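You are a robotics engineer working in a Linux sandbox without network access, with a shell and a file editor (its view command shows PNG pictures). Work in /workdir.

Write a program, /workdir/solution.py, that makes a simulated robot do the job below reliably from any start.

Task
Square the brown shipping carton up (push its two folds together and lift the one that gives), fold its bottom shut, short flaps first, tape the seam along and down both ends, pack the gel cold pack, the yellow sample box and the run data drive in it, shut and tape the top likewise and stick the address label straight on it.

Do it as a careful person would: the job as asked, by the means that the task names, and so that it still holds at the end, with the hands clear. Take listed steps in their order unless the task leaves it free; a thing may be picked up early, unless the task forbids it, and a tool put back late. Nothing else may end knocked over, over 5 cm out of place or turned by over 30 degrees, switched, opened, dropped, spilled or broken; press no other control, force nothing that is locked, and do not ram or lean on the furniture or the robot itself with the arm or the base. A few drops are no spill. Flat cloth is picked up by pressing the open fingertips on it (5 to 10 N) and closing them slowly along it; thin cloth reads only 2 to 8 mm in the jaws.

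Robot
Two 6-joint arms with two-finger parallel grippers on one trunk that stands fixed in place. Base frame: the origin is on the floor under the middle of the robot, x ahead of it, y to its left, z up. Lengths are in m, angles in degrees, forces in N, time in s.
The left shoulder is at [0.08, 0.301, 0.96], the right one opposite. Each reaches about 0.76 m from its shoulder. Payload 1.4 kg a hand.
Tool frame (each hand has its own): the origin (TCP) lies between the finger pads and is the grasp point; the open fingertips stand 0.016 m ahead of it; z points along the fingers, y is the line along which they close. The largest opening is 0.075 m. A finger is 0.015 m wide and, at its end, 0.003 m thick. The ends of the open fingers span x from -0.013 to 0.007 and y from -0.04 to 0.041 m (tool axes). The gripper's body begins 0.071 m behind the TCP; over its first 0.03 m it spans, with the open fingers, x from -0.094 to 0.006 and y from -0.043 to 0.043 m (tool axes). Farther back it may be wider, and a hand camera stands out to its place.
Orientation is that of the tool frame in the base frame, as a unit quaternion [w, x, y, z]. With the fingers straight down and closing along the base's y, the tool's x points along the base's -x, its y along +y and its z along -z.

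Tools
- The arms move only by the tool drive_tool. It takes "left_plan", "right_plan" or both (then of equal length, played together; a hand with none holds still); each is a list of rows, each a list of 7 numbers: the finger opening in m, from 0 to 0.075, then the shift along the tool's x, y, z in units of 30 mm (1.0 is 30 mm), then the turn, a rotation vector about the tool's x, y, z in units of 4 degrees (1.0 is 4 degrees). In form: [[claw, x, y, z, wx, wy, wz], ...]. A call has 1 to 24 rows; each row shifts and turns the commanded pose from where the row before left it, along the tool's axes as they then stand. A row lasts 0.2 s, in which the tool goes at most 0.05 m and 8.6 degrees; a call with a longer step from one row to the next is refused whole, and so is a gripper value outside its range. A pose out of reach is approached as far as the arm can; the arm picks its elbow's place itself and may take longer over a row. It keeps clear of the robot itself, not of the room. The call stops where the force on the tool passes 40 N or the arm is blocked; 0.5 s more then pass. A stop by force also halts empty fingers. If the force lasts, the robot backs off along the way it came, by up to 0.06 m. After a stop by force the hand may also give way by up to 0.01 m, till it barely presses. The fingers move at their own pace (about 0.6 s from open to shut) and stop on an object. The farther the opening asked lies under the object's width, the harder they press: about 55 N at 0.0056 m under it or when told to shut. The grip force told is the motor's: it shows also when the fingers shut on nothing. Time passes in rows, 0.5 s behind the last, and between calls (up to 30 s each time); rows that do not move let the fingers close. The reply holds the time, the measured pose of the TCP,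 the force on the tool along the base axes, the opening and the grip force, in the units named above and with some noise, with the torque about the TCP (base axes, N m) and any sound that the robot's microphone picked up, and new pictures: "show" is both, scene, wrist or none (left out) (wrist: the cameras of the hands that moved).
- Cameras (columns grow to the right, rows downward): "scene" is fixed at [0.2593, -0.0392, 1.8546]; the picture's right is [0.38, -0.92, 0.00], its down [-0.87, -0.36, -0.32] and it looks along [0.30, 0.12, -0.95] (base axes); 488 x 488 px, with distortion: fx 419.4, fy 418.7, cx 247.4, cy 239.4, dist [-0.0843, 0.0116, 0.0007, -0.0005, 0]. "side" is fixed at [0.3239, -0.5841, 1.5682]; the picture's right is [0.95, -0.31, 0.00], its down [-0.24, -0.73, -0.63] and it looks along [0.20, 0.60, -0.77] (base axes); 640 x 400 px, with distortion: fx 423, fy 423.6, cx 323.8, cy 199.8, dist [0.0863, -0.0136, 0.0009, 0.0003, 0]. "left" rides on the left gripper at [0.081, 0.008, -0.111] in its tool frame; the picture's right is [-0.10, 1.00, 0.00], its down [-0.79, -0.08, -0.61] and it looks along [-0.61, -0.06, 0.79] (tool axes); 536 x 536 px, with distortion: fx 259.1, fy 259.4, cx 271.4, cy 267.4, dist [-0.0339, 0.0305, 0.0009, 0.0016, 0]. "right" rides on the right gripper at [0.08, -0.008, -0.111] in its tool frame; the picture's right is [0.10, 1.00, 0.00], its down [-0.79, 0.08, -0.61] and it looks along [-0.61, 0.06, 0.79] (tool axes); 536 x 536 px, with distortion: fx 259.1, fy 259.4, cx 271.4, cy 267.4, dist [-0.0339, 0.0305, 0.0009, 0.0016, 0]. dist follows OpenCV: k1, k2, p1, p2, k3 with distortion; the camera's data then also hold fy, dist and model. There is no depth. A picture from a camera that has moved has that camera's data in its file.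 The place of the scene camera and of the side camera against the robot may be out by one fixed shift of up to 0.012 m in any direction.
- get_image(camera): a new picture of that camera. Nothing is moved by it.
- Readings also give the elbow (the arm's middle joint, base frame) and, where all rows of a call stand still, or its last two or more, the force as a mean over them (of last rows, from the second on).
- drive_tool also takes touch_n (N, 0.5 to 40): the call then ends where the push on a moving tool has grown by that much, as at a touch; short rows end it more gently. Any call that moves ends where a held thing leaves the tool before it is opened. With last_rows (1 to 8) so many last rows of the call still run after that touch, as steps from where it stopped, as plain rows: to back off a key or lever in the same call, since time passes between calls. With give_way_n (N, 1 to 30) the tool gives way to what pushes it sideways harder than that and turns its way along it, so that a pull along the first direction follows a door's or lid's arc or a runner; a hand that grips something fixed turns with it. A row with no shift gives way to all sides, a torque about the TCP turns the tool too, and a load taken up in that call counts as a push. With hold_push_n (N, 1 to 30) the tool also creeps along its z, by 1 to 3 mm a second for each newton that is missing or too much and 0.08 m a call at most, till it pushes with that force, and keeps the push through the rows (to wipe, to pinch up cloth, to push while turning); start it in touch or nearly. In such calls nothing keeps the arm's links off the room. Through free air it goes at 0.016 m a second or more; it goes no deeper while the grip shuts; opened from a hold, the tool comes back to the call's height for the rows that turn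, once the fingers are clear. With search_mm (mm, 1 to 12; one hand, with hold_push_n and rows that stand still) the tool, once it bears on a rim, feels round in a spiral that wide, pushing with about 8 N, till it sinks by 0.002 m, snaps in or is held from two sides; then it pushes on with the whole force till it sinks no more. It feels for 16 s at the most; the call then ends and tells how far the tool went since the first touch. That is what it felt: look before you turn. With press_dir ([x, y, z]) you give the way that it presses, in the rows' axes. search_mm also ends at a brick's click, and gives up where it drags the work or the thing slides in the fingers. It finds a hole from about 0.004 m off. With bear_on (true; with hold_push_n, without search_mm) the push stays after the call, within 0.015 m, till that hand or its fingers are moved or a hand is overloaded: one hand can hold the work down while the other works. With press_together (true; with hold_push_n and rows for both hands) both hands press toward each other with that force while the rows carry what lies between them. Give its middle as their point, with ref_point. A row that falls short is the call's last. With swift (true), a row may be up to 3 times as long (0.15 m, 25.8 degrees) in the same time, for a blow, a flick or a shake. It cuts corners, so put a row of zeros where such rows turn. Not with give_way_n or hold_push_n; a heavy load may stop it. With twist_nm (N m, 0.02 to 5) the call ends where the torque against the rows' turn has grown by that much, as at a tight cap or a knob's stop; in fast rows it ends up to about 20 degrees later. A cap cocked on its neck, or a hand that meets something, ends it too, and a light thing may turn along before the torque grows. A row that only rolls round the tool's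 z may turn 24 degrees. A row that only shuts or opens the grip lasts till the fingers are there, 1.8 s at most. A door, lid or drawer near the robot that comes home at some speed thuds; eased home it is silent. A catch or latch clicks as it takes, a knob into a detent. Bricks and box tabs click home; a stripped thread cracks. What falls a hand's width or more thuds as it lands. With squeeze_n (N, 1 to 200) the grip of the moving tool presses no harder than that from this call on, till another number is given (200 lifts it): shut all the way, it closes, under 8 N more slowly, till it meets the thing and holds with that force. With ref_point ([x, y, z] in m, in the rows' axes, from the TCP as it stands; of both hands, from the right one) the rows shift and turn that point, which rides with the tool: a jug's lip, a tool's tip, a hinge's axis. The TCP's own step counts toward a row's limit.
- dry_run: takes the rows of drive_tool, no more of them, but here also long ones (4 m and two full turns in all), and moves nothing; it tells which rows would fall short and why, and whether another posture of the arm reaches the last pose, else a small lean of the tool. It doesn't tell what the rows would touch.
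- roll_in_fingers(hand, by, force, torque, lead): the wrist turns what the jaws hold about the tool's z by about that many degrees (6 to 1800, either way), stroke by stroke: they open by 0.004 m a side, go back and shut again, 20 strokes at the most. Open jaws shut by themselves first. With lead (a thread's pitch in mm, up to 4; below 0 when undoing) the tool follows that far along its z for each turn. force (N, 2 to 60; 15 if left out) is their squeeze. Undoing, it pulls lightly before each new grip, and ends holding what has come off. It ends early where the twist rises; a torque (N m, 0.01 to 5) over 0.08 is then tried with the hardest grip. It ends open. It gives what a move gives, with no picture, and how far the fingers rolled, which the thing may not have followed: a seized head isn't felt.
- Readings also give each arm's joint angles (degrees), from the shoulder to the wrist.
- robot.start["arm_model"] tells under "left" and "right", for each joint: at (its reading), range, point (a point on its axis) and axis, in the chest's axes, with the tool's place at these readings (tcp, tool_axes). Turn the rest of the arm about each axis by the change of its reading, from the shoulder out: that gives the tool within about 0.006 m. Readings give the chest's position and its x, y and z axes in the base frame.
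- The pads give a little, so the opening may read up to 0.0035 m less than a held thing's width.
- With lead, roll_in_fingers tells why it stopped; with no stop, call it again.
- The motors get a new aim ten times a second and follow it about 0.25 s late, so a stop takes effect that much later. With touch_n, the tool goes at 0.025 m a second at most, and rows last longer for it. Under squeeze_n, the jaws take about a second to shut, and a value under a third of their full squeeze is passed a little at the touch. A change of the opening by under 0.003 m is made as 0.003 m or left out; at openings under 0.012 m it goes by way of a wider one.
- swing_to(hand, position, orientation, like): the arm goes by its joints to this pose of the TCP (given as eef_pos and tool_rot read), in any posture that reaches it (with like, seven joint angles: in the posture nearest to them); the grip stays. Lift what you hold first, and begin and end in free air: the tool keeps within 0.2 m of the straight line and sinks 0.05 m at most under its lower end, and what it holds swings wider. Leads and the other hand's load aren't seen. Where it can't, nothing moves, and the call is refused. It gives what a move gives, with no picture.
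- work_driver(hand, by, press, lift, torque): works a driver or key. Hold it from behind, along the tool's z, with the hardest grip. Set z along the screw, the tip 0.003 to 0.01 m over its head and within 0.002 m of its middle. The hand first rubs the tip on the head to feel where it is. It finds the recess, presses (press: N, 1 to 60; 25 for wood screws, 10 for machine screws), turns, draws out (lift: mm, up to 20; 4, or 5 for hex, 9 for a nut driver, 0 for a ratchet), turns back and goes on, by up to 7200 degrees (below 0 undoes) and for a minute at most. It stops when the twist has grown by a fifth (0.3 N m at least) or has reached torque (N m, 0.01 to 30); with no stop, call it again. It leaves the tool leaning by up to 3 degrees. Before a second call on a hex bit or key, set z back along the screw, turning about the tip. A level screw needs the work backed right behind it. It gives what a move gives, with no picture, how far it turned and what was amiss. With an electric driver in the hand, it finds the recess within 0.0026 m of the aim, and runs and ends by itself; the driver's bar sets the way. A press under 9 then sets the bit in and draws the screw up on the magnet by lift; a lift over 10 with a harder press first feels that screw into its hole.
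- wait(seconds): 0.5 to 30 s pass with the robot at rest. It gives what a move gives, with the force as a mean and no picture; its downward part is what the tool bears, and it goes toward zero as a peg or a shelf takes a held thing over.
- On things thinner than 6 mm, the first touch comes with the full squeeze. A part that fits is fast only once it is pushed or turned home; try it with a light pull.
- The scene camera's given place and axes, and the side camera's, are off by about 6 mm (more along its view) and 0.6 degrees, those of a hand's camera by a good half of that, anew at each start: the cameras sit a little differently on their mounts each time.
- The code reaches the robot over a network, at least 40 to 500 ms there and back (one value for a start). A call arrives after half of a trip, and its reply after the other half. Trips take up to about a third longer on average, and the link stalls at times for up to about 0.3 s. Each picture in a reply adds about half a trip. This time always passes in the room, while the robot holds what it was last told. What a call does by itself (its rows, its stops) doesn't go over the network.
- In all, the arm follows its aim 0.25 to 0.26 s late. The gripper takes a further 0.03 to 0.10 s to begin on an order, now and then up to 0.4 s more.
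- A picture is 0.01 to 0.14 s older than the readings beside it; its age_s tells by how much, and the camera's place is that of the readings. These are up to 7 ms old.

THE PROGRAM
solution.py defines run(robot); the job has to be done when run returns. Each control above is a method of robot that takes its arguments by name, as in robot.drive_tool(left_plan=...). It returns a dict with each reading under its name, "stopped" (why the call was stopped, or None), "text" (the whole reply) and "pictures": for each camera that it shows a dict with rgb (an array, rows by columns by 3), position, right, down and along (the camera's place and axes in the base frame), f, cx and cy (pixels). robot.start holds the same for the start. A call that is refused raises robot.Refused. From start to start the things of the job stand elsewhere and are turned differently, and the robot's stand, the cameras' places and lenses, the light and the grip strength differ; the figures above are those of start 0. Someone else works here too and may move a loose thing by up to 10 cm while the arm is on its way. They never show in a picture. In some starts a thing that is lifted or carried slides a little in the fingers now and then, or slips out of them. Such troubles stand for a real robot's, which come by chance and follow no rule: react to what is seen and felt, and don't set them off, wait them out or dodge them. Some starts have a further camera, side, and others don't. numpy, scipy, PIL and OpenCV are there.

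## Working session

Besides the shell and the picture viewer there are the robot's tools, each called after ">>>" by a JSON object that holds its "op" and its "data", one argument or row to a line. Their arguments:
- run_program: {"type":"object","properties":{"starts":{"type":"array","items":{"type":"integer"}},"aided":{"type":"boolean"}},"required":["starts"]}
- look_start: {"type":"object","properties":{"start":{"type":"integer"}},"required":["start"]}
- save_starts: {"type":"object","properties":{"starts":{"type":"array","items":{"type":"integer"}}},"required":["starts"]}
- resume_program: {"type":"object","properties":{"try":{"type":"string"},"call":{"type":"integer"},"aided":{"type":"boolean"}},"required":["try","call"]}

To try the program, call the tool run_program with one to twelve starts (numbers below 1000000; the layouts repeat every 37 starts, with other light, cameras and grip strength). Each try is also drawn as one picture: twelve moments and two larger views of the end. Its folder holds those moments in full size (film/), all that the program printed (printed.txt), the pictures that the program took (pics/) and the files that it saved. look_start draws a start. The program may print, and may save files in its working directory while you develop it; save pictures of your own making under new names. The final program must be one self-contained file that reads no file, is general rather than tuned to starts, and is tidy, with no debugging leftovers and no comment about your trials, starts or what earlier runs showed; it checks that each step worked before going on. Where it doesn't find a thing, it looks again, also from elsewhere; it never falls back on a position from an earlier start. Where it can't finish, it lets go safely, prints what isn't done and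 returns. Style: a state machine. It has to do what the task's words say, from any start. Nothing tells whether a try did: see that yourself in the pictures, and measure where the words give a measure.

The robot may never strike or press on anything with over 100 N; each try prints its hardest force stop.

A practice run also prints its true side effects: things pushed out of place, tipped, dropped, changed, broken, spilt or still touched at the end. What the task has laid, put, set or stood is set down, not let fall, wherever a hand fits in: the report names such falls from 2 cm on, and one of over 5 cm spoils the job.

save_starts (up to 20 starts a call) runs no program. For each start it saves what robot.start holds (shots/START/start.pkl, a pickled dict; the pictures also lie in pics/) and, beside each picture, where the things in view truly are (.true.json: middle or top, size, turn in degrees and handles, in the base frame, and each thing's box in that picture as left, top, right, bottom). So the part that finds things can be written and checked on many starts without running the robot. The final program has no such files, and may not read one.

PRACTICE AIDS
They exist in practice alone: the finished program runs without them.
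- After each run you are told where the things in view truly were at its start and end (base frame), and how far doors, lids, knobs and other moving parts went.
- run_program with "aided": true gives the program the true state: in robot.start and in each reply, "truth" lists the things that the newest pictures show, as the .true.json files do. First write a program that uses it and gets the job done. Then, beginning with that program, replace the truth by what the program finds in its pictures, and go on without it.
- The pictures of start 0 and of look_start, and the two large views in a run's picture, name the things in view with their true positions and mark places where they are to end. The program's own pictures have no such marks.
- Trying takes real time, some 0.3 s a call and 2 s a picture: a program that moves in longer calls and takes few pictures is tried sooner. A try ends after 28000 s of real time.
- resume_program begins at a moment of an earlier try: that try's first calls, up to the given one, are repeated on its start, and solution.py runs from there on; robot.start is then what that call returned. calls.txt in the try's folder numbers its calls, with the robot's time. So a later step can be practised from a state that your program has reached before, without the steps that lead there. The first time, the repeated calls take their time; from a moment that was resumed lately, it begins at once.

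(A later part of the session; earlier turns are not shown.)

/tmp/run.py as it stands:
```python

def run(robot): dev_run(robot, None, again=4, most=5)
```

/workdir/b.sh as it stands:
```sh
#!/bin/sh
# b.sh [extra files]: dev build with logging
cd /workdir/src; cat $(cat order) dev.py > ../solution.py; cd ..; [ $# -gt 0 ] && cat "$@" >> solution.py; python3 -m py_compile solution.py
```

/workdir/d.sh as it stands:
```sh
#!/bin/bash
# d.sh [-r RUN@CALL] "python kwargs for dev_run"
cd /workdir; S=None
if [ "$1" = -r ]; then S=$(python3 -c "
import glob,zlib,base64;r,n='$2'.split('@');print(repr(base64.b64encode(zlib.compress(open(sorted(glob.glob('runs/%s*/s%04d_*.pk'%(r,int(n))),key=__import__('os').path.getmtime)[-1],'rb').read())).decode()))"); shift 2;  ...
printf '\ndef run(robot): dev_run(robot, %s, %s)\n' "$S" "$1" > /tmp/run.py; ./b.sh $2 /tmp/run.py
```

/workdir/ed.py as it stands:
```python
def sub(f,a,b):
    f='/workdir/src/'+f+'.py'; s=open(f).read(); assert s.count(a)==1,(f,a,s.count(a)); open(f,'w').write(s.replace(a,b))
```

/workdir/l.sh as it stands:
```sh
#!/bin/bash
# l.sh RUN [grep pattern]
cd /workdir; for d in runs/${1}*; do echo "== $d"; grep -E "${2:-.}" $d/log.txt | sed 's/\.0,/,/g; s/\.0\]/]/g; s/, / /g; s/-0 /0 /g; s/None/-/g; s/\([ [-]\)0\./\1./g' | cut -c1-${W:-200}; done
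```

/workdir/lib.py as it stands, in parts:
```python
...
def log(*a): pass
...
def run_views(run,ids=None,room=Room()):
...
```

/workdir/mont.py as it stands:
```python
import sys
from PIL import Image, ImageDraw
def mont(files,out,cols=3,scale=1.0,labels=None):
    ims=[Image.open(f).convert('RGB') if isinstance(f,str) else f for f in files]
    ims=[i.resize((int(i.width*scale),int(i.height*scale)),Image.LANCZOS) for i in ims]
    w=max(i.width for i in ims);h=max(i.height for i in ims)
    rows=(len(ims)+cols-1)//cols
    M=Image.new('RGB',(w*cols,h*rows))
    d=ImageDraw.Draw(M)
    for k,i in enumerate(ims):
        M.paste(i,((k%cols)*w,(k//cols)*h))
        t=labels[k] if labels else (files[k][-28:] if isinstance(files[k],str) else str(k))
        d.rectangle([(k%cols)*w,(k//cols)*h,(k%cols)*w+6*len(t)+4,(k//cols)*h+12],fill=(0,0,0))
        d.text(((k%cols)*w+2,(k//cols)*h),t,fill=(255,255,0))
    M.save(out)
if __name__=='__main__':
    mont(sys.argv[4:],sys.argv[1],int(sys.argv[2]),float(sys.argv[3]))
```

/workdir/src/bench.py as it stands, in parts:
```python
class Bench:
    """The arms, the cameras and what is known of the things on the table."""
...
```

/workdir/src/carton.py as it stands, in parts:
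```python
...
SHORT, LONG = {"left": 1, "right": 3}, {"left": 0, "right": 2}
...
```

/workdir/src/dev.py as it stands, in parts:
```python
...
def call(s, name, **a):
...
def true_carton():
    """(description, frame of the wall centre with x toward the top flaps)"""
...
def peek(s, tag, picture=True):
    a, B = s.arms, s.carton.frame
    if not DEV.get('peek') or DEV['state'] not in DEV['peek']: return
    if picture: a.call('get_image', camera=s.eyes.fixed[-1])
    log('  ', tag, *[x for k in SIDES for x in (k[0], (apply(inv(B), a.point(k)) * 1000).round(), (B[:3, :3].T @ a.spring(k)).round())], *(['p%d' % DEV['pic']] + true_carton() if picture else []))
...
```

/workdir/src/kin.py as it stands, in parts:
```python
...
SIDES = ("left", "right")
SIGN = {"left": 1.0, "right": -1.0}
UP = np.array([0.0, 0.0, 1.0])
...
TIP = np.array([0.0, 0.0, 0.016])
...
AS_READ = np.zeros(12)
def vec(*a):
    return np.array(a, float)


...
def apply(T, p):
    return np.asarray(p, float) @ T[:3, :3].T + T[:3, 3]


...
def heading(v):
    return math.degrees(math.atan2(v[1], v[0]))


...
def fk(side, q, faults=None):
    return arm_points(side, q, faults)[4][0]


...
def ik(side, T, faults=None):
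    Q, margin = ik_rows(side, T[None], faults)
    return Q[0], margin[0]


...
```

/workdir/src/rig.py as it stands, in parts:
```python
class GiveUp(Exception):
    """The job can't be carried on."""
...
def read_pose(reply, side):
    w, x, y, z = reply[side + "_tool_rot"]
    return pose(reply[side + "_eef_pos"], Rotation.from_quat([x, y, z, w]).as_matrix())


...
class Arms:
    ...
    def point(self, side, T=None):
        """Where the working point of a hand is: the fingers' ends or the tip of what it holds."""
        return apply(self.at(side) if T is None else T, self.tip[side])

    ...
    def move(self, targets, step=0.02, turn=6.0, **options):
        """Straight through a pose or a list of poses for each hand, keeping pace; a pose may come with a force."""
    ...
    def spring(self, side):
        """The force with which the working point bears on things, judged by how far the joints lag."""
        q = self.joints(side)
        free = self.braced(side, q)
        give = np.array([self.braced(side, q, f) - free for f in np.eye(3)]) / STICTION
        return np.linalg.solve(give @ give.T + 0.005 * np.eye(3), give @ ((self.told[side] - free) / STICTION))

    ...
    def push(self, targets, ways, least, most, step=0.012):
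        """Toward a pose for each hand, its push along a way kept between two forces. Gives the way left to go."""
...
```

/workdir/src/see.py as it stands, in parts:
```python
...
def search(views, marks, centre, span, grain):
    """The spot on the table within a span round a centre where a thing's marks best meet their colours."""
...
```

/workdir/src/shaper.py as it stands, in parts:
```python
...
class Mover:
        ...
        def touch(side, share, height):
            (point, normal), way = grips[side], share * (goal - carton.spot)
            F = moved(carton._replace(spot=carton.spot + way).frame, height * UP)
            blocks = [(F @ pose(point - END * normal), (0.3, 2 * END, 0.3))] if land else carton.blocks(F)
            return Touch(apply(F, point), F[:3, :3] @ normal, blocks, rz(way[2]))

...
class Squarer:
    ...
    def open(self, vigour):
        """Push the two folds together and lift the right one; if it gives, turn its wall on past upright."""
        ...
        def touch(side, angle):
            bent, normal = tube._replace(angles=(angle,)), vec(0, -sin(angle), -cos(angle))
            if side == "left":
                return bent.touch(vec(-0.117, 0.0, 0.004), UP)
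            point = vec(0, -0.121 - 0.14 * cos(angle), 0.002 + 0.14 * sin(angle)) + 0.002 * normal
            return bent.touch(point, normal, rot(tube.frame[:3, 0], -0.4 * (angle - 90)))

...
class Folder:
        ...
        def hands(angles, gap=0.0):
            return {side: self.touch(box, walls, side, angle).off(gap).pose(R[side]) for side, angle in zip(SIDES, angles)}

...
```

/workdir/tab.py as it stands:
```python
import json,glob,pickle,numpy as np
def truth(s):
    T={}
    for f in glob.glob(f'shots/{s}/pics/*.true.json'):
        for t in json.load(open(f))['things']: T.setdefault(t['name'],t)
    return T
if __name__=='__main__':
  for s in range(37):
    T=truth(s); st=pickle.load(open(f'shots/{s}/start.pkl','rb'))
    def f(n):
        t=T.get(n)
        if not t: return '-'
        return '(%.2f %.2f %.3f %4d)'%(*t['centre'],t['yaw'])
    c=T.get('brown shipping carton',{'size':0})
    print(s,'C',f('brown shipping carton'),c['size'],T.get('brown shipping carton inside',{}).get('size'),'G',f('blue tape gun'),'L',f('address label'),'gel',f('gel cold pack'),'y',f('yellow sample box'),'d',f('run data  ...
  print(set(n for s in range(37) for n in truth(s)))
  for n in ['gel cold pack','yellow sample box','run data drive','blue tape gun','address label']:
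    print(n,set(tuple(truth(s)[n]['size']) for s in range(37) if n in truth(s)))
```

View /workdir/v/a.png

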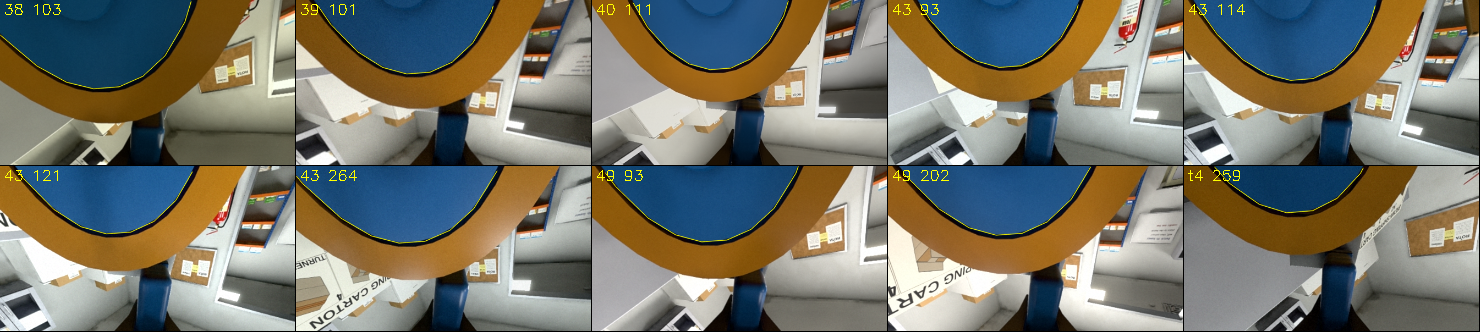

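```bash
cd /workdir && W=150 ./l.sh 077_start46 | tail -n +10; W=150 ./l.sh 077 'glance' | awk '$NF>1.06*$(NF-1) || /==/'; cat src/shaper.py
```

```text
find tape gun p22 [.294 -.403 5.816] err [1 2 -0] .89 .95 True
find address label p22 [.331 -.527 -4.226] err [1 2 -0] .63 .9 True
STATE square #44 sim 92 real 131 cpu 5
flat to [.451 -.013 -1.209] [.44 .01 8] .274
rating move the flat carton 1.0
glance carton p26 .825 .853
SEE p30 Tube [.438 .006 8.522] [4] .81 | front [.437 .004 9] wall 2
glance carton p34 .836 .852
SEE p38 Tube [.465 -.161 7.804] [71] .86 | front [.463 -.159 8] wall 70
STATE square #88 sim 161 real 280 cpu 7
rating square the carton .567
glance carton p42 .831 .86
SEE p46 Tube [.472 -.143 13.098] [92] .83 | front [.469 -.14 13] wall 90
STATE square #107 sim 205 real 384 cpu 8
STATE stand_up #107 sim 205 real 384 cpu 8
station [.42 -.08 15] .98
rating stand the carton up .98
glance carton p49 .865 .892
SEE p53 Inverted [.406 -.076 13.391] [-1 2 -5 1] .57 | in [.405 -.063 .921 13] tilt 90 wall 85 b [0 0 0 1] t [0 0 1 -]
SEE p53 Inverted [.406 -.076 13.392] [-1 2 -5 1] .57 | in [.405 -.063 .921 13] tilt 90 wall 85 b [0 0 0 1] t [0 0 1 -]
STATE short_flaps #124 sim 240 real 463 cpu 10
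station [.41 -.08 15] 1.427
rating fold the flaps 1.709
glance carton p57 .893 .915
reached [171.876 165.121]
SEE p61 Inverted [.432 -.081 -1.399] [-7 106 2 101] .17 | in [.323 .031 .921 79] tilt 90 wall 39 b [0 -1 1 1]
SEE p61 Inverted [.34 -.039 -59.913] [6 106 3 101] .25 | in [.323 .031 .921 79] tilt 90 wall 39 b [0 -1 1 1]
SEE p65 Inverted [.432 -.082 -1.087] [-7 106 1 101] .15 | in [.323 .031 .921 79] tilt 90 wall 39 b [0 -1 1 1]
SEE p65 Inverted [.342 -.038 -59.76] [8 106 -2 101] .2 | in [.323 .031 .921 79] tilt 90 wall 39 b [0 -1 1 1]
SEE p69 Inverted [.433 -.082 -2.453] [-7 106 2 101] .14 | in [.323 .031 .921 79] tilt 90 wall 39 b [0 -1 1 1]
SEE p69 Inverted [.334 .019 72.534] [0 106 2 101] .23 | in [.323 .031 .921 79] tilt 90 wall 39 b [0 -1 1 1]
!! END Traceback (most recent call last):
  File "solution.py" line 2328 in dev_run
    state = job.step(state)
  File "solution.py" line 2226 in step
    return getattr(self state)()
           ~~~~~~~~~~~~~~~~~~~~^^
  File "solution.py" line 2118 in short_flaps
    self.bench.see_carton()
    ~~~~~~~~~~~~~~~~~~~~~^^
  File "solution.py" line 1299 in see_carton
    raise GiveUp("the carton wasn't recognised")
<run_path>.GiveUp: the carton wasn't recognised
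END short_flaps #161 real 579
== runs/077_start38
glance tape gun p83 .481 .53
glance tape gun p93 .478 .535
glance tape gun p99 .354 .388
== runs/077_start39
glance carton p42 .797 .85
glance tape gun p97 .545 .578
== runs/077_start40
glance carton p60 .752 .802
glance carton p67 .818 .885
glance tape gun p101 .375 .407
== runs/077_start43
glance carton p93 .765 .886
glance tape gun p110 .488 .52
glance run data drive p169 .47 .501
glance carton p202 .835 .887
== runs/077_start46
== runs/077_start49
glance tape gun p83 .43 .462
glance address label p220 .43 .473


def stations(headings):
    return grid(np.arange(0.33, 0.57, 0.01), np.arange(-0.14, 0.27, 0.01), headings)


def needs(value, what):
    log('rating', what, value) #D
    if value < -0.3:
        raise GiveUp("the arms can't reach to " + what)


class Mover:
    """Moves the carton between two fingertips."""

    def __init__(self, bench):
        self.bench, self.arms = bench, bench.arms

    def plan(self, grips, goal, lift=0.0, land=0.0, carton=None):
        """Rating of a move to a spot by way of a lift, and each hand's pose with its push at a share of the way."""
        carton = carton or self.bench.carton

        def touch(side, share, height):
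            (point, normal), way = grips[side], share * (goal - carton.spot)
            F = moved(carton._replace(spot=carton.spot + way).frame, height * UP)
            blocks = [(F @ pose(point - END * normal), (0.3, 2 * END, 0.3))] if land else carton.blocks(F)
            return Touch(apply(F, point), F[:3, :3] @ normal, blocks, rz(way[2]))

        R, value = attitudes(self.arms, both(lambda side: [touch(side, 0, 0).off(0.025), touch(side, 0, 0), touch(side, 0.5, lift),
                                                           touch(side, 1, land), touch(side, 1, land).off(0.025)]), cornered)
        return value, lambda side, share, height, push=0.0, gap=0.0: touch(side, share, height).off(gap).pressed(R[side], push, 0.6 * (height > 0))

    def convey(self, grips, goal, push, lift=0.0, land=0.0):
        """With a height to land at, the carton is given time to swing round the fingertips. It is let slip the last
        millimetres: pressed on the table, it would slide between them under the full squeeze and go askew."""
        arms, (value, hand) = self.arms, self.plan(grips, goal, lift, land)
        needs(value, "move the carton")
        arms.claw = both(lambda side: 0.0)
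        self.bench.approach(both(lambda side: hand(side, 0, 0, gap=0.03)[0]))
        arms.settle(both(lambda side: hand(side, 0, 0, gap=0.014)[0]))
        arms.move(both(lambda side: [hand(side, 0, 0), hand(side, 0, 0, push)]), 0.008)
        arms.move(both(lambda side: [hand(side, share, lift, push) for share in np.linspace(0, 1, 6)]), 0.009, 3)
        self.bench.peek('conveyed') #D
        if land:
            arms.hold(2.5)
        low = land + (0.012 if land else 0.3 * lift)
        arms.move(both(lambda side: hand(side, 1, low, push)), 0.008)
        self.bench.peek('landed') #D
        arms.move(both(lambda side: hand(side, 1, low, gap=0.004)), 0.004)
        arms.move(both(lambda side: hand(side, 1, low, gap=0.03)), 0.008)

    def station(self, rating, headings, limits=None, skip=()):
        """The spot, free and not far off, at which the standing carton is rated best."""
        spots = stations(headings)
        free = self.bench.floor_room(spots, around(plate(0.185, 0.255, 0), 6), 0.035, skip) / 0.015
        spots, free = spots[free > min(0, free.max() - 0.5)], free[free > min(0, free.max() - 0.5)]
        costs = np.linalg.norm((spots - self.bench.carton.spot) / (1.5, 1.5, 400), axis=1)
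        goal, value = best_spot(spots, free if limits is None else np.minimum(free, limits(spots)), costs, rating)
        log('station', goal, value) #D
        return goal, value

    def bring(self, rating, headings, limits=None, skip=()):
        """Move the standing carton to a station unless it is nearly as well placed already."""
        goal, best = self.station(rating, headings, limits, skip)
        for _ in range(4):
            carton = self.bench.carton
            if rating(carton.spot) > min(best, 0.8) - 0.3 and apply(inv(self.bench.brink), carton.polygons())[..., 0].min() > -0.05:
                return
            if carton.LEGS and max(carton.angles) < 45:
                self.tip(goal)
            else:
                self.hop(goal)
            self.bench.see_carton()

    def hop(self, goal):
        """Take the standing carton by its short or its long walls as far toward a spot as the arms can follow."""
        carton, lift = self.bench.carton, 0.015 if self.bench.carton.LEGS else 0.0
        hops = [(both(lambda side: on_wall(walls[side], 0.015)), carton.spot + share * (goal - carton.spot), share)
                for walls in (SHORT, LONG) for share in (1, 0.8, 0.6, 0.4, 0.2)]
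        grips, goal, _ = max(hops, key=lambda hop: 3 * min(self.plan(*hop[:2], lift)[0], 0.5) + hop[2])
        self.convey(grips, goal, 6.5, lift)
        self.bench.note_carton(carton._replace(spot=goal))

    def plan_tip(self, goal):
        """Rating and the left hand's poses for tipping the open tube on its far end by a long flap, to stand at a spot."""
        carton = self.bench.carton
        lying = isinstance(carton, Tube)
        here, there = (spot(on_table(x) @ pose((ahead, 0, 0))) for x, ahead in ((carton.spot, 0.1355 if lying else -0.088), (goal, -0.088)))
        grips = np.array([pose((0, y, 0), aim(yaw, 90, 90)) for y in (0, -0.03, 0.03) for yaw in (-30, -20, -38, -10)])

        def hand(share, tilt, lift=0.0, bend=0.0, dip=0.0, gap=0.0):
            edge = on_table(here + share * (there - here)) @ pose(lift * UP, ry(tilt))
            return edge @ pose((-0.186, 0, 0.174), ry(-bend)) @ pose((-0.07 - gap, 0, 0), ry(dip)) @ grips

        tilt, dip, raised = (0, 12, 18) if lying else (90, -15, 70)
        stacks = [hand(0, tilt, dip=dip, gap=0.05), hand(0, tilt, dip=dip), hand(0, raised, 0.005), hand(0.5, raised / 2 + 25, 0.012),
                  hand(1, 50, 0.012), hand(1, 62), hand(1, 76, bend=6), hand(1, 90, bend=15), hand(1, 90, dip=-22, gap=0.04)]
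        ratings = rate(self.bench.room, "left", stacks, 0.04, touch=(), skip=("carton",)) - np.arange(len(grips)) / 100
        return ratings.max(), [stack[ratings.argmax()] for stack in stacks]

    def tip(self, goal):
        """Till a flap is folded in, the walls would fold up under a squeeze; so the tube is moved by one flap."""
        arms, (value, path) = self.arms, self.plan_tip(goal)
        needs(value, "stand the carton up")
        self.bench.stand_aside("right")
        arms.claw["left"] = 0.045
        self.bench.approach({"left": path[0]})
        arms.settle({"left": path[0]})
        arms.move({"left": path[1]}, 0.012)
        arms.grip("left", 0.0, squeeze_n=30)
        self.bench.peek('pinched %.4f' % arms.width('left')) #D
        if arms.width("left") > 0.0005:
            arms.move({"left": path[2:-1]}, 0.014, 4)
            self.bench.note_carton(Inverted(goal, (0,) * 4))
        self.bench.peek('tipped %.4f' % arms.width('left')) #D
        arms.grip("left", 0.07, squeeze_n=200)
        arms.move({"left": arms.at("left") @ pose((0, 0, -0.05))})


class Squarer:
    """Opens the flat carton into a square tube."""

    SQUEEZE = ((9, 0), (18, 0.003), (25, 0.006), (25, 0.014), (22, 0.024), (18, 0.04), (13, 0.06), (9, 0.09), (5, 0.12))
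    DRAG = {"left": vec(-0.03, 0.05, 0.009), "right": vec(-0.03, -0.17, 0.011)}

    def __init__(self, bench):
        self.bench, self.arms = bench, bench.arms

    @staticmethod
    def finger(side, y, z, lean):
        return tip_at((0, y, z), rx(-SIGN[side] * lean) @ ry(172 - 100 * z))

    @staticmethod
    def shift(angle):
        return np.interp(angle, (48, 110), (0, 0.16))

    def arc(self, side, angle):
        """The right hand turns its wall up while the left one, just off the table, pushes the carton along under it."""
        if side == "left":
            return self.finger(side, 0.123 - self.shift(angle), 0.013, max(10, angle - 62))
        return self.finger(side, -0.121 - 0.16 * cos(angle) - self.shift(angle), 0.16 * sin(angle), 0.4 * angle - 5)

    def opened(self, x):
        return Tube(spot(on_table(x) @ pose((0, -self.shift(122), 0))), (58,))

    def ratings(self, spots):
        """How well the hands get at both folds of the flat carton at each spot."""
        keys = {"left": [self.finger("left", 0.137, 0, 10), self.arc("left", 85), self.arc("left", 122)],
                "right": [self.finger("right", -0.307, 0, -5), self.arc("right", 80), self.arc("right", 122)]}
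        values = [rate(self.bench.room, side, [frames(spots) @ T for T in keys[side]], 0.0, touch=(), skip=("table", "carton"))
                  for side in SIDES]
        free = self.bench.floor_room(spots, around(rectangle(-0.137, 0.137, -0.29, 0.12, 0), 8), 0.05)
        return np.min([*values, free / 0.015], 0)

    def make_room(self):
        spots, here = stations(range(-24, 25, 4)), self.bench.carton.spot
        goal, best = best_spot(spots, self.ratings(spots), np.linalg.norm((spots - here) / (0.8, 0.8, 200), axis=1),
                               lambda x: self.plan_bend(self.opened(x))[0])
        log('flat to', here, goal, best) #D
        for slack in (0.3, 0.55, 0.7):
            here = self.bench.carton.spot
            value = min(self.ratings(here[None])[0], self.plan_bend(self.opened(here))[0])
            if value > min(best, 0.8) - slack or (np.abs(here - goal) < (0.008, 0.008, 3)).all():
                return
            self.drag(Tube(goal, (2,)))

    def drag(self, goal):
        """Slide the flat carton under two fingertips."""
        arms, carton = self.arms, self.bench.carton
        above = (0.03 + 0.172 * sin(carton.angles[0])) * UP
        touches = both(lambda side: [flat.touch(self.DRAG[side], UP) for flat in (goal._replace(spot=carton.spot), goal)])
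        R, value = attitudes(arms, touches, end_on)
        needs(value, "move the flat carton")

        def stroke(side):
            start, end = (touch.pose(R[side]) for touch in touches[side])
            way = (end - start)[:3, 3] / (np.linalg.norm(end - start) + 0.003)
            end = moved(end, 0.003 * way)
            return [start, (start, -8 * UP), (start, 4 * way - 8 * UP), (end, 4 * way - 8 * UP), end, moved(end, above)]

        arms.claw = both(lambda side: 0.0)
        self.bench.approach(both(lambda side: moved(stroke(side)[0], above)))
        arms.move(both(stroke), 0.009)
        self.bench.note_carton(goal)
        self.bench.see_carton()

    def hand(self, side, T, inward=0.0, down=0.0):
        F = self.bench.carton.frame
        return F @ T, F[:3, :3] @ vec(0, -SIGN[side] * inward, -down)

    def open(self, vigour):
        """Push the two folds together and lift the right one; if it gives, turn its wall on past upright."""
        arms, flat = self.arms, self.bench.carton
        gape = max(0.0, 0.172 * sin(flat.angles[0]) - 0.013)

        def at_folds(z, force=0.0, gap=0.0, rise=0.0):
            y = -0.123 - math.sqrt(0.17 ** 2 - (z + 0.006) ** 2)
            down = (0, 0) if rise else (3 + 3 * (not gap), -0.5 if z else 2.5)
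            return {"left": self.hand("left", self.finger("left", 0.123 + gap, rise, 10), 0.9 * force, down[0]),
                    "right": self.hand("right", self.finger("right", y - gap, z + rise, 200 * z - 5), force, down[1])}

        arms.claw = both(lambda side: 0.0)
        self.bench.approach({side: T for side, (T, _) in at_folds(gape, 0, 0.008, 0.08).items()})
        arms.settle({side: T for side, (T, _) in at_folds(gape, 0, 0.008, 0.03).items()})
        arms.move(at_folds(gape, 0, 0.012), 0.006)
        for force, z in self.SQUEEZE:
            z += gape * (1 - z / 0.12)
            arms.move(at_folds(z, vigour * min(force, 1 / (z + 0.015))), 0.01, 2)
            self.bench.peek((force, z), False) #D
        if np.linalg.norm(arms.point("left") - arms.point("right")) < 0.4:
            self.turn_up()
        else:
            arms.move(both(lambda side: [at_folds(*stage)[side] for stage in ((0.05,), (0.005,), (0, 0, 0.012, 0.01), (0, 0, 0.012, 0.08))]), 0.01)
        return self.bench.see_carton(self.opened(flat.spot), flat, flat._replace(angles=(30,)))

    def turn_up(self):
        arms, flat = self.arms, self.bench.carton
        arms.move({"left": self.hand("left", self.arc("left", 0), 2)}, 0.004)
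        for angle in (55, 70, 85, 100, 110, 122):
            arms.move(both(lambda side: self.hand(side, self.arc(side, angle), 2.5)), 0.01, 4)
            self.bench.peek(angle, angle in (70, 122)) #D
            if np.linalg.norm(arms.spring("left")) > 18:
                break
        shift = self.shift(angle)
        back = [self.finger("right", -0.13 - 0.15 * cos(a) - shift, 0.15 * sin(a), 0.4 * angle - 5) for a in np.linspace(angle - 15, 50, 4)]
        arms.move({"right": [flat.frame @ T for T in (*back, self.finger("right", -0.27 - shift, 0.19, 30))]}, 0.012)
        arms.move({"left": [flat.frame @ moved(self.arc("left", angle), (0, 0.035, 0.015)), flat.frame @ self.finger("left", 0.19 - shift, 0.12, 30)]})
        self.bench.note_carton(self.opened(flat.spot))

    def plan_bend(self, tube):
        """The left hand pins the front wall by its flap; the right one pushes the right wall over."""
        def touch(side, angle):
            bent, normal = tube._replace(angles=(angle,)), vec(0, -sin(angle), -cos(angle))
            if side == "left":
                return bent.touch(vec(-0.117, 0.0, 0.004), UP)
            point = vec(0, -0.121 - 0.14 * cos(angle), 0.002 + 0.14 * sin(angle)) + 0.002 * normal
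            return bent.touch(point, normal, rot(tube.frame[:3, 0], -0.4 * (angle - 90)))

        start = tube.angles[0]
        R, value = attitudes(self.arms, both(lambda side: [touch(side, start).off(0.025), touch(side, start), touch(side, 135)]))
        return value, lambda side, angle, push=0.0, gap=0.0: touch(side, angle).off(gap).pressed(R[side], push)

    def bend(self):
        """Bend the walls' creases well past square, so that they spring back to it."""
        arms, start = self.arms, self.bench.carton.angles[0]
        value, hand = self.plan_bend(self.bench.carton)
        needs(value, "square the carton")
        arms.claw = both(lambda side: 0.0)
        self.bench.approach(both(lambda side: hand(side, start, gap=0.03)[0]))
        arms.settle({"left": hand("left", start, gap=0.015)[0]})
        arms.move({"left": [hand("left", start), hand("left", start, 10)]}, 0.01)
        arms.move({"right": [hand("right", angle, 3) for angle in np.linspace(start, 145, 7)]}, 0.012)
        arms.hold(np.interp(start, (70, 85), (4, 1.5)))
        self.bench.peek('bent') #D
        arms.move({"right": [hand("right", angle, gap=0.015) for angle in (135, 120, 105, 90, 75)]}, 0.015)
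        arms.move({"left": [hand("left", start), hand("left", start, gap=0.03)]}, 0.012)
        self.bench.note_carton(self.bench.carton._replace(angles=(85,)))
        return self.bench.see_carton()


class Folder:
    """Folds two opposite flaps at once, so that the pushes on the carton cancel. Angles come as (left, right)."""

    def __init__(self, bench):
        self.bench, self.arms = bench, bench.arms

    @staticmethod
    def sprung(angle):
        """Where a flap comes to rest after it has been bent so far."""
        return np.maximum(0.72 * angle - 18, 0)

    @staticmethod
    def folded(box, walls, angles):
        bent = dict(zip(walls.values(), np.broadcast_to(angles, len(walls))))
        return box._replace(angles=[bent.get(k, angle) for k, angle in enumerate(box.angles)])

    def touch(self, box, walls, side, angle):
        radius = np.interp(angle, (0, 25, 60, 90), (0.066, 0.066, 0.06, 0.05) if walls is SHORT else (0.068, 0.073, 0.072, 0.062))
        turn = rot((box.frame @ hinge(walls[side]))[:3, 1], -0.4 * min(angle, 135))
        return self.folded(box, walls, angle).touch(*on_flap(walls[side], angle, radius), turn)

    def plan(self, box, walls):
        angles, manner = ((0, 62, 100, 150), to_the_last) if walls is SHORT else ((0, 45, 90), anyhow)
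        touches = both(lambda side: [self.touch(box, walls, side, angle) for angle in angles])
        R, value = attitudes(self.arms, both(lambda side: [touches[side][0].off(0.025), *touches[side]]), manner)

        def hands(angles, gap=0.0):
            return {side: self.touch(box, walls, side, angle).off(gap).pose(R[side]) for side, angle in zip(SIDES, angles)}

        return max(value, 3 * value if walls is SHORT else value), hands

    def bend(self, walls, hands, ends):
        """Bend flaps to their angles or till they resist, and let them spring back. Gives the angles reached."""
        arms, box = self.arms, self.bench.carton
        starts = np.take(box.angles, list(walls.values()))
        arms.settle(hands(starts, 0.012))
        spans, reached, slid, slack = np.maximum(ends - starts, 1), starts, dict.fromkeys(walls, 0.0), 2
        for _ in range(6 + int(spans.max() / 7)):
            angles = starts + spans * min(1, np.min((reached + (11 if 10 < reached.min() < 50 else 14) - starts) / spans))
            flaps = {side: box.frame[:3, :3] @ hinge(walls[side])[:3, :3] @ ry(10 - angle) for side, angle in zip(walls, angles)}
            arms.push({side: moved(T, slid[side] * flaps[side][:, 2]) for side, T in hands(angles).items()},
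                      {side: -R[:, 0] for side, R in flaps.items()}, 1, 16)
            misses = {side: v @ flaps[side] for side, v in arms.left_over(hands(angles)).items()}
            slid = {side: np.clip(slid[side] + 0.6 * v[2], -0.015, 0.025) for side, v in misses.items()}
            reached = angles + np.degrees([v[0] / 0.055 for v in misses.values()])
            self.bench.peek(reached.round(), False) #D
            slack += (angles > ends - 1).all()
            if (reached > ends - slack).all():
                break
        arms.hold(1.5)
        self.bench.peek('folded') #D
        way = [hands(a, 0.005) for a in np.linspace(reached, self.sprung(reached), 4)] + [hands(self.sprung(reached), 0.035)]
        arms.move({side: [stage[side] for stage in way] for side in walls})
        self.bench.note_carton(self.folded(box, walls, self.sprung(reached)))
        log('reached', reached) #D
        return reached

    def fold(self, walls, ends):
        box = self.bench.carton
        value, hands = self.plan(box, walls)
        needs(value, "fold the flaps")
        self.arms.claw = both(lambda side: 0.0)
        self.bench.approach(hands(np.take(box.angles, list(walls.values())), 0.03))
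        return self.bend(walls, hands, ends)
```

```bash
cd /workdir && ls runs/077_start46/film; sed -n '128,140p' runs/077_start46/calls.txt | cut -c1-100; python3 mont.py v/a.png 4 0.6 runs/077_start46/p05[04567]_*.png runs/077_start46/film/{09,10,11}*
```

```text
00_0s.png
01_21s.png
02_45s.png
03_73s.png
04_97s.png
05_112s.png
06_132s.png
07_162s.png
08_198s.png
09_231s.png
10_276s.png
11_288s.png
128 248.9 s get_image
129 249.6 s get_image
130 250.8 s drive_tool
131 252.3 s drive_tool
132 253.5 s drive_tool
133 254.8 s drive_tool
134 255.9 s drive_tool
135 257.2 s drive_tool
136 258.4 s drive_tool
137 259.5 s drive_tool
138 260.9 s drive_tool
139 262.1 s drive_tool
140 263.3 s drive_tool
```

View /workdir/v/a.png

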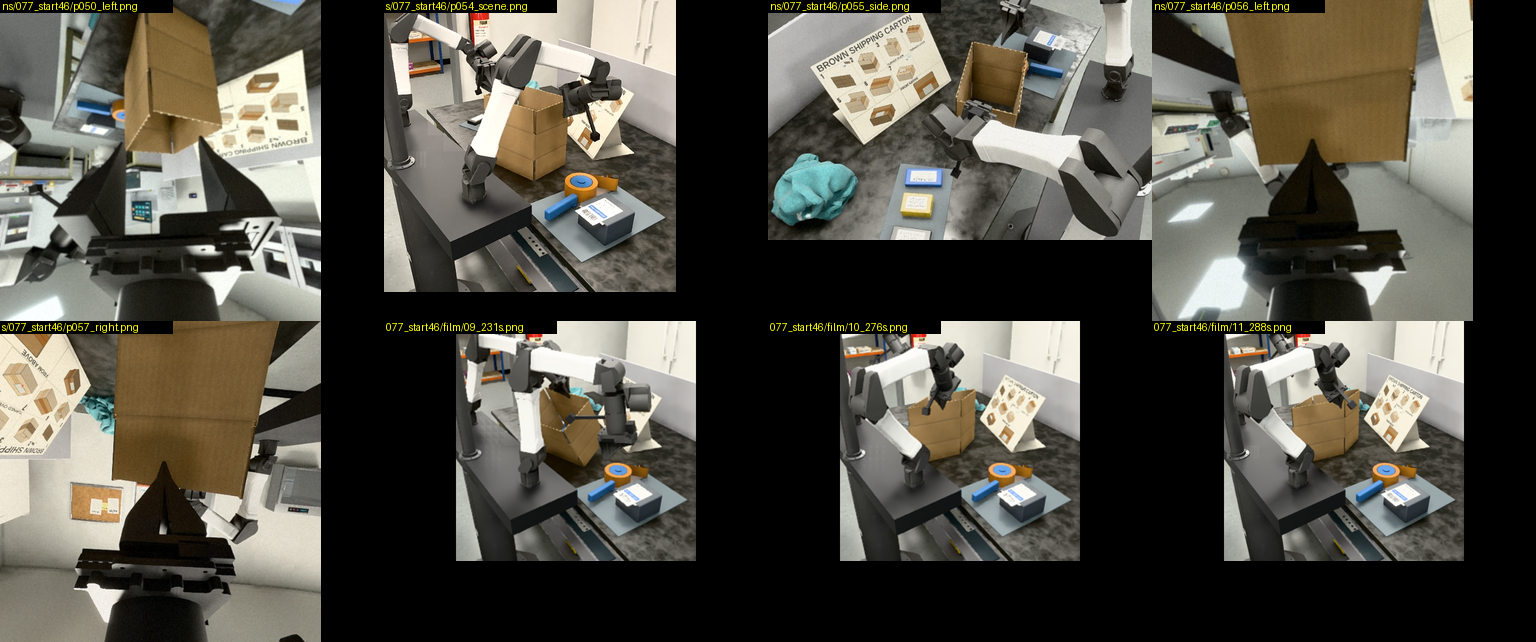

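```bash
cd /workdir && cat > /tmp/x.py <<'E'

def peek2(s, tag, picture=True):
    a=s.arms; a.call('get_image', camera='side'); T=DEV['T']; o=[]
    for k in SIDES:
        t=T[k+' bottom flap']; ax=np.array(t['axis'],float); ax*=np.sign(ax[0]); d=a.point(k)-t['pivot']; n=np.cross(UP,ax)*SIGN[k]; f=a.spring(k)
        o+=[k[0],round((a.point(k)-t['centre'])@ax*1000),round(d@n*1000),round(d[2]*1000),vec(f@ax,f@n,f[2]).round(1),'hd',round(heading(ax))]
    log('  ',tag,*o,*true_carton()[1:8])
    if DEV['n']>150: raise GiveUp('enough')
Bench.peek=peek2
E
./d.sh -r 077_start46@124 "stop=('long_flaps',)" /tmp/x.py; cat > /tmp/t.py <<'E'
from lib import *
import re
for run in sorted(glob.glob('runs/077*')):
    m=re.search(r'rating fold the flaps.*\n(?:  >>.*\n)*glance carton p(\d+)',open(run+'/log.txt').read()); v=run_views(run[5:],[int(m[1])])[0]; T=v.d['T']; o=[]
    for k in SIDES:
        t=T[k+' bottom flap']; ax=np.array(t['axis'],float); ax*=np.sign(ax[0]); A=fk(k,ik(k,read_pose(v.d['r'],k),AS_READ)[0]); n=np.cross(UP,ax)*SIGN[k]
        o+=[k[0],round((apply(A,TIP)-t['centre'])@ax*1000),(-n@A[:3,:3]).round(2)]
    print(run,180-T['back wall']['now'],*o)
E
./p /tmp/t.py
```

```text
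runs/077_start38 88.9 l -5 [-0.38 -0.4   0.84] r 2 [-0.02  0.52  0.86]
runs/077_start39 86.3 l -1 [-0.32 -0.52  0.8 ] r -1 [-0.11  0.42  0.9 ]
runs/077_start40 88.6 l 0 [-0.36 -0.47  0.81] r 3 [-0.06  0.43  0.9 ]
runs/077_start43 87.9 l -5 [-0.19 -0.52  0.84] r 2 [-0.18  0.43  0.89]
runs/077_start46 84.6 l -5 [-0.35  0.15  0.92] r 3 [-0.47  0.27  0.84]
runs/077_start49 85.5 l -7 [-0.31  0.17  0.94] r 3 [-0.35  0.42  0.84]
```

>>> {"op": "resume_program", "data": {
  "try": "077_start46",
  "call": 124,
  "aided": true
}}

```text
start 46: the program ran to its end; ended at 270 s after 28 calls; force stops 0; side effects: parcel back bottom is still touched; parcel right bottom is still touched; parcel front bottom is still touched; picture: runs/078_start46/film.png
truly, at the start (base frame, m): brown shipping carton middle [0.45, -0.016, 0.742], turned -91.0 degrees; gel cold pack middle [0.51, 0.203, 0.757], turned 25.0 degrees; brown shipping carton inside top [0.406, -0.015, 0.828], turned -91.0 degrees; yellow sample box middle [0.481, 0.29, 0.765], turned 21.0 degrees; run data drive middle [0.453, 0.378, 0.754], turned 17.0 degrees; address label middle [0.33, -0.529, 0.821], turned -94.0 degrees; brown shipping carton back bottom flap middle [0.353, -0.184, 0.752], turned to 0.0 degrees (shut 90.0, open 0.0); brown shipping carton right bottom flap middle [0.356, -0.219, 0.745], turned to -0.0 degrees (shut 90.0, open 0.0); brown shipping carton front bottom flap middle [0.356, -0.014, 0.742], turned to 0.0 degrees (shut 90.0, open 0.0); brown shipping carton back wall middle [0.447, -0.185, 0.752], turned to 178.0 degrees (shut 90.0, open 0.0); brown shipping carton left bottom flap middle [0.361, 0.021, 0.749], turned to 0.0 degrees (shut 90.0, open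 0.0); brown shipping carton left wall middle [0.451, 0.019, 0.749], turned to 2.0 degrees (shut 90.0, open 0.0); blue tape gun middle [0.384, -0.378, 0.774], turned 6.0 degrees; brown shipping carton back top flap middle [0.54, -0.187, 0.752], turned to 0.0 degrees (shut 90.0, open 0.0); brown shipping carton front top flap middle [0.544, -0.018, 0.742], turned to 0.0 degrees (shut 90.0, open 0.0); brown shipping carton left top flap middle [0.541, 0.018, 0.749], turned to 0.0 degrees (shut 90.0, open 0.0)
truly, at the end (base frame, m): brown shipping carton middle [0.313, -0.028, 0.876], turned -29.0 degrees; gel cold pack middle [0.51, 0.203, 0.757], turned 25.0 degrees; brown shipping carton inside top [0.355, 0.048, 0.921], turned -29.0 degrees; yellow sample box middle [0.481, 0.291, 0.765], turned 21.0 degrees; run data drive middle [0.453, 0.378, 0.754], turned 17.0 degrees; address label middle [0.33, -0.529, 0.821], turned -94.0 degrees; brown shipping carton back bottom flap middle [0.465, -0.103, 0.97], turned to 0.0 degrees (shut 90.0, open 0.0); brown shipping carton right bottom flap middle [0.493, -0.126, 0.966], turned to 0.3 degrees (shut 90.0, open 0.0); brown shipping carton back wall middle [0.465, -0.103, 0.876], turned to 178.0 degrees (shut 90.0, open 0.0); brown shipping carton right wall middle [0.493, -0.126, 0.876], turned to 2.0 degrees (shut 90.0, open 0.0); brown shipping carton left wall middle [0.285, -0.005, 0.876], turned to 2.0 degrees (shut 90.0, open 0.0); brown shipping carton front bottom flap middle [0.313, -0.027, 0.97], turned to 1.1 degrees (shut 90.0, open 0.0); brown shipping carton left bottom flap middle [0.286, -0.004, 0.966], turned to -0.8 degrees (shut 90.0, open 0.0); brown shipping carton front top flap middle [0.312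, -0.03, 0.783], turned to -3.1 degrees (shut 90.0, open 0.0); brown shipping carton left top flap middle [0.285, -0.004, 0.787], turned to 0.0 degrees (shut 90.0, open 0.0); brown shipping carton back top flap middle [0.466, -0.102, 0.783], turned to -1.5 degrees (shut 90.0, open 0.0)
truly, parts that move: brown shipping carton back bottom flap turns from 90 (shut) to 0 (open) degrees: 0 at the start, -8 to 12.1 on the way, 0 at the end; brown shipping carton right bottom flap turns from 90 (shut) to 0 (open) degrees: -0 at the start, -0 to 6.8 on the way, 0.3 at the end; brown shipping carton front bottom flap turns from 90 (shut) to 0 (open) degrees: 0 at the start, -1.3 to 1.1 on the way, 1.1 at the end; brown shipping carton back wall turns from 90 (shut) to 0 (open) degrees: 178 at the start, 45 to 178 on the way, 178 at the end; brown shipping carton left bottom flap turns from 90 (shut) to 0 (open) degrees: 0 at the start, -0.8 to 7.4 on the way, -0.8 at the end; brown shipping carton left wall turns from 90 (shut) to 0 (open) degrees: 2 at the start, 2 to 135 on the way, 2 at the end; brown shipping carton back top flap turns from 90 (shut) to 0 (open) degrees: 0 at the start, -1.5 to 0 on the way, -1.5 at the end; brown shipping carton front top flap turns from 90 (shut) to 0 (open) degrees: 0 at the start, -5.9 to 3 on the way, -3.1 at the end
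```

```bash
cd /workdir && W=190 ./l.sh 078 | head -18
```

```text
== runs/078_start46
STATE short_flaps #124 sim 242 real 0 cpu 1
station [.41 -.08 15] 1.427
rating fold the flaps 1.709
glance carton p57 .887 .91
   [9 10] l 24 -2 54 [0 -2.5 -1.1] hd 8 r -1 -3 56 [.3 -3 -2.8] hd 8 [.395 -.064 .921 18] tilt 90 wall 78 b [7 7 0 1]
   [26 33] l 70 0 57 [.1 -1 -.1] hd 2 r -45 -2 55 [-.2 -1.3 -1.4] hd 2 [.395 -.064 .921 18] tilt 90 wall 51 b [5 5 -1 -1]
   [36 41] l 83 1 51 [.1 -1.1 -.2] hd 1 r -53 0 44 [.2 -1.1 -1.7] hd 1 [.395 -.064 .921 18] tilt 90 wall 44 b [4 4 -1 -1]
   [45 50] l 85 -1 50 [.4 -1.2 -1.1] hd -3 r -65 3 39 [.2 -1.4 -2] hd -3 [.363 -.007 .921 51] tilt 90 wall 37 b [1 3 -1 -2]
   [51 58] l 86 1 50 [.8 -1.4 -3.3] hd -9 r -70 3 35 [-.2 -1.5 -2.4] hd -9 [.365 .003 .921 52] tilt 90 wall 29 b [1 3 -1 -2]
   [70 67] l 86 2 22 [.2 -.3 -.3] hd -13 r -69 5 29 [-.1 -1.3 -3.2] hd -13 [.366 .014 .921 51] tilt 90 wall 26 b [1 2 0 -1]
   [79 84] l 85 12 14 [.7 -1 -1.7] hd -17 r -72 19 10 [.1 -.6 -4.1] hd -17 [.367 .025 .921 54] tilt 90 wall 20 b [1 2 0 0]
   [89 88] l 83 20 6 [1.1 -1.2 -3.8] hd -20 r -64 25 7 [.5 -.6 -6.9] hd -20 [.367 .031 .921 55] tilt 90 wall 14 b [1 1 0 0]
   [91 88] l 79 25 5 [1.8 -1.3 -8.3] hd -25 r -57 27 7 [1.8 -.6 -12.1] hd -25 [.37 .037 .921 56] tilt 90 wall 10 b [1 1 0 0]
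   [134 101] l 82 50 -36 [.3 -.4 -.9] hd -26 r -55 41 -6 [1 .6 -13.1] hd -26 [.354 .045 .921 61] tilt 90 wall 4 t [0 0 -2 0]
   [141 99] l 93 52 -42 [.8 -2.2 -4] hd -27 r -47 42 -3 [4.7 2.1 -17.3] hd -27 [.355 .048 .921 61] tilt 90 wall 2 b [-1 0 1 0]
!! END hed = self.folder.fold(SHORT vec(*(158 if side in next_up else 118 for side in SIDES)))
  File "solution.py" line 1634 in fold
```

```bash
cd /workdir && W=150 ./l.sh 077 'SEE p.. (Tube|Inverted .* \[0.0, 0, 0|Inverted.*b.*\[0, 0)' | sed 's/SEE.*\] \(\[[0-9 -]*\] [.0-9]*\) |.*wall/\1 wall/' | cut -c1-40 | tr '\n' ';'; cat > /tmp/e.py <<'E'
from ed import sub
sub('shaper','''        spans, reached, slid, slack = np.maximum(ends - starts, 1), starts, dict.fromkeys(walls, 0.0), 2
''','''        if box.LEGS and max(box.angles) < 20:
            starts = self.lock(hands)
        spans, reached, slid, slack = np.maximum(ends - starts, 1), starts, dict.fromkeys(walls, 0.0), 2
''')
sub('shaper','''    def bend(self, walls, hands, ends):''','''    def lock(self, hands):
        """Bend the first two flaps in briskly: till they lie between the others, the tube creeps askew under the push."""
        box, angles = self.bench.carton, (8, 20, 32, 44)
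        self.arms.move({side: [hands((0, 0))[side]] + [(hands((a, a))[side], -4 * self.touch(box, SHORT, side, a).normal) for a in angles]
                        for side in SIDES}, 0.03, 8)
        self.bench.peek('lock', False) #D
        return np.full(2, angles[-1] - 5.0)

    def bend(self, walls, hands, ends):''')
E
PYTHONPATH=. python3 /tmp/e.py; sed -i 's/>150/>142/' /tmp/x.py; ./d.sh -r 077_start46@124 "stop=('long_flaps',)" /tmp/x.py
```

```text
== runs/077_start38;[4] .88 wall 2;[56] .84 wall 54;[91] .91 wall 91;[3 96 3 94] .82 wall 89 b [90 89 0 0] t ;== runs/077_start39;[4] .87 wall 2;[57] .84 wall 55;[91] .94 wall 91;[1 95 0 95] .76 wall 88 b [90 88 -2 -2] ;== runs/077_start40;[4] .88 wall 2;[56] .92 wall 55;[91] .91 wall 92;[1 3 0 -1] .91 wall 89 b [0 0 0 1] t [0 ;[2 97 2 96] .89 wall 88 b [92 89 0 1] t ;== runs/077_start43;[4] .78 wall 2;[57] .85 wall 55;[92] .91 wall 92;[0 97 1 98] .84 wall 88 b [90 91 0 0] t ;[48 96 53 99] .84 wall 88 b [90 91 51 49;== runs/077_start46;[4] .81 wall 2;[71] .86 wall 70;[92] .83 wall 90;[-1 2 -5 1] .57 wall 85 b [0 0 0 1] t [0;[-1 2 -5 1] .57 wall 85 b [0 0 0 1] t [0;== runs/077_start49;[3] .89 wall 2;[66] .96 wall 65;[90] .92 wall 90;[1 -4 1 0] .64 wall 86 b [0 0 0 1] t [0 ;[1 -4 1 0] .63 wall 86 b [0 0 0 1] t [0 ;[0 93 -2 93] .72 wall 88 b [95 96 -2 -2];[50 93 51 92] .75 wall 89 b [88 90 50 50;
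```

>>> {"op": "resume_program", "data": {
  "try": "077_start46",
  "call": 124,
  "aided": true
}}

```text
start 46: the program ran to its end; ended at 264 s after 20 calls; force stops 0; side effects: parcel left bottom is still touched; parcel right bottom is still touched; picture: runs/079_start46/film.png
truly, at the start (base frame, m): brown shipping carton middle [0.45, -0.016, 0.742], turned -91.0 degrees; gel cold pack middle [0.51, 0.203, 0.757], turned 25.0 degrees; brown shipping carton inside top [0.406, -0.015, 0.828], turned -91.0 degrees; yellow sample box middle [0.481, 0.29, 0.765], turned 21.0 degrees; run data drive middle [0.453, 0.378, 0.754], turned 17.0 degrees; address label middle [0.33, -0.529, 0.821], turned -94.0 degrees; brown shipping carton back bottom flap middle [0.353, -0.184, 0.752], turned to 0.0 degrees (shut 90.0, open 0.0); brown shipping carton right bottom flap middle [0.356, -0.219, 0.745], turned to -0.0 degrees (shut 90.0, open 0.0); brown shipping carton front bottom flap middle [0.356, -0.014, 0.742], turned to 0.0 degrees (shut 90.0, open 0.0); brown shipping carton back wall middle [0.447, -0.185, 0.752], turned to 178.0 degrees (shut 90.0, open 0.0); brown shipping carton left bottom flap middle [0.361, 0.021, 0.749], turned to 0.0 degrees (shut 90.0, open 0.0); brown shipping carton left wall middle [0.451, 0.019, 0.749], turned to 2.0 degrees (shut 90.0, open 0.0); blue tape gun middle [0.384, -0.378, 0.774], turned 6.0 degrees; brown shipping carton back top flap middle [0.54, -0.187, 0.752], turned to 0.0 degrees (shut 90.0, open 0.0); brown shipping carton front top flap middle [0.544, -0.018, 0.742], turned to 0.0 degrees (shut 90.0, open 0.0); brown shipping carton left top flap middle [0.541, 0.018, 0.749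], turned to 0.0 degrees (shut 90.0, open 0.0)
truly, at the end (base frame, m): brown shipping carton middle [0.319, -0.09, 0.876], turned -77.0 degrees; gel cold pack middle [0.51, 0.203, 0.757], turned 25.0 degrees; yellow sample box middle [0.481, 0.291, 0.765], turned 21.0 degrees; run data drive middle [0.453, 0.378, 0.754], turned 17.0 degrees; address label middle [0.33, -0.529, 0.821], turned -94.0 degrees; brown shipping carton left bottom flap middle [0.384, 0.01, 0.898], turned to 125.7 degrees (shut 90.0, open 0.0); brown shipping carton right bottom flap middle [0.425, -0.16, 0.896], turned to 128.3 degrees (shut 90.0, open 0.0); brown shipping carton right wall middle [0.431, -0.193, 0.876], turned to 87.7 degrees (shut 90.0, open 0.0); brown shipping carton left wall middle [0.378, 0.045, 0.876], turned to 87.7 degrees (shut 90.0, open 0.0); brown shipping carton back wall middle [0.49, -0.058, 0.876], turned to 92.3 degrees (shut 90.0, open 0.0); brown shipping carton front bottom flap middle [0.318, -0.09, 0.97], turned to -1.5 degrees (shut 90.0, open 0.0); brown shipping carton right top flap middle [0.431, -0.193, 0.787], turned to -0.0 degrees (shut 90.0, open 0.0); brown shipping carton back bottom flap middle [0.491, -0.058, 0.97], turned to -1.5 degrees (shut 90.0, open 0.0); brown shipping carton left top flap middle [0.378, 0.045, 0.787], turned to 0.0 degrees (shut 90.0, open 0.0); brown shipping carton front top flap middle [0.32, -0.09, 0.783], turned to 1.1 degrees (shut 90.0, open 0.0); brown shipping carton back top flap middle [0.489, -0.058, 0.783], turned to 0.9 degrees (shut 90.0, open 0.0)
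truly, parts that move: brown shipping carton back bottom flap turns from 90 (shut) to 0 (open) degrees: 0 at the start, -3.3 to 0.7 on the way, -1.5 at the end; brown shipping carton right bottom flap turns from 90 (shut) to 0 (open) degrees: -0 at the start, -0 to 128.3 on the way, 128.3 at the end; brown shipping carton front bottom flap turns from 90 (shut) to 0 (open) degrees: 0 at the start, -2.8 to 0.3 on the way, -1.5 at the end; brown shipping carton back wall turns from 90 (shut) to 0 (open) degrees: 178 at the start, 92.3 to 178 on the way, 92.3 at the end; brown shipping carton left bottom flap turns from 90 (shut) to 0 (open) degrees: 0 at the start, 0 to 125.7 on the way, 125.7 at the end; brown shipping carton left wall turns from 90 (shut) to 0 (open) degrees: 2 at the start, 2 to 87.7 on the way, 87.7 at the end; brown shipping carton back top flap turns from 90 (shut) to 0 (open) degrees: 0 at the start, -0.1 to 0.9 on the way, 0.9 at the end; brown shipping carton front top flap turns from 90 (shut) to 0 (open) degrees: 0 at the start, 0 to 2.1 on the way, 1.1 at the end
```

```bash
cd /workdir && W=190 ./l.sh 079 | head -12
```

```text
== runs/079_start46
STATE short_flaps #124 sim 242 real 0 cpu 0
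station [.41 -.08 15] 1.427
rating fold the flaps 1.709
glance carton p57 .884 .91
   lock l 3 -37 44 [-.1 -5.1 -3.1] hd 9 r -2 -28 43 [1 -5.6 -6.6] hd 9 [.405 -.067 .921 14] tilt 90 wall 84 b [40 36 -2 -1]
   [49 53] l 3 -43 38 [.2 -5.4 -3] hd 9 r -3 -41 34 [-.5 -6.5 -5] hd 9 [.405 -.067 .921 14] tilt 90 wall 86 b [51 51 -2 -2]
   [57 63] l 4 -48 32 [.1 -6.4 -4.6] hd 9 r -3 -46 26 [-.3 -6.1 -6.1] hd 9 [.405 -.067 .921 14] tilt 90 wall 86 b [58 60 -3 -3]
   [72 74] l 3 -54 20 [-.1 -6 -6] hd 10 r -3 -52 18 [-.3 -5.3 -6.5] hd 10 [.405 -.067 .921 14] tilt 90 wall 87 b [73 73 -3 -3]
   [96 97] l 3 -58 -1 [-.4 -2.6 -4.2] hd 10 r -5 -59 -1 [-.6 -2 -4] hd 10 [.405 -.067 .921 14] tilt 90 wall 88 b [97 96 -2 -2]
   [112 113] l 0 -63 -16 [-.1 -.4 -2.5] hd 10 r -4 -55 -17 [1 .3 -3.7] hd 10 [.405 -.067 .921 14] tilt 90 wall 88 b [110 113 -2 -2]
   [127 126] l 1 -52 -28 [-.1 0 -3] hd 10 r 2 -48 -29 [.1 1.6 -2.4] hd 10 [.405 -.067 .921 14] tilt 90 wall 88 b [126 128 -2 -2]
```

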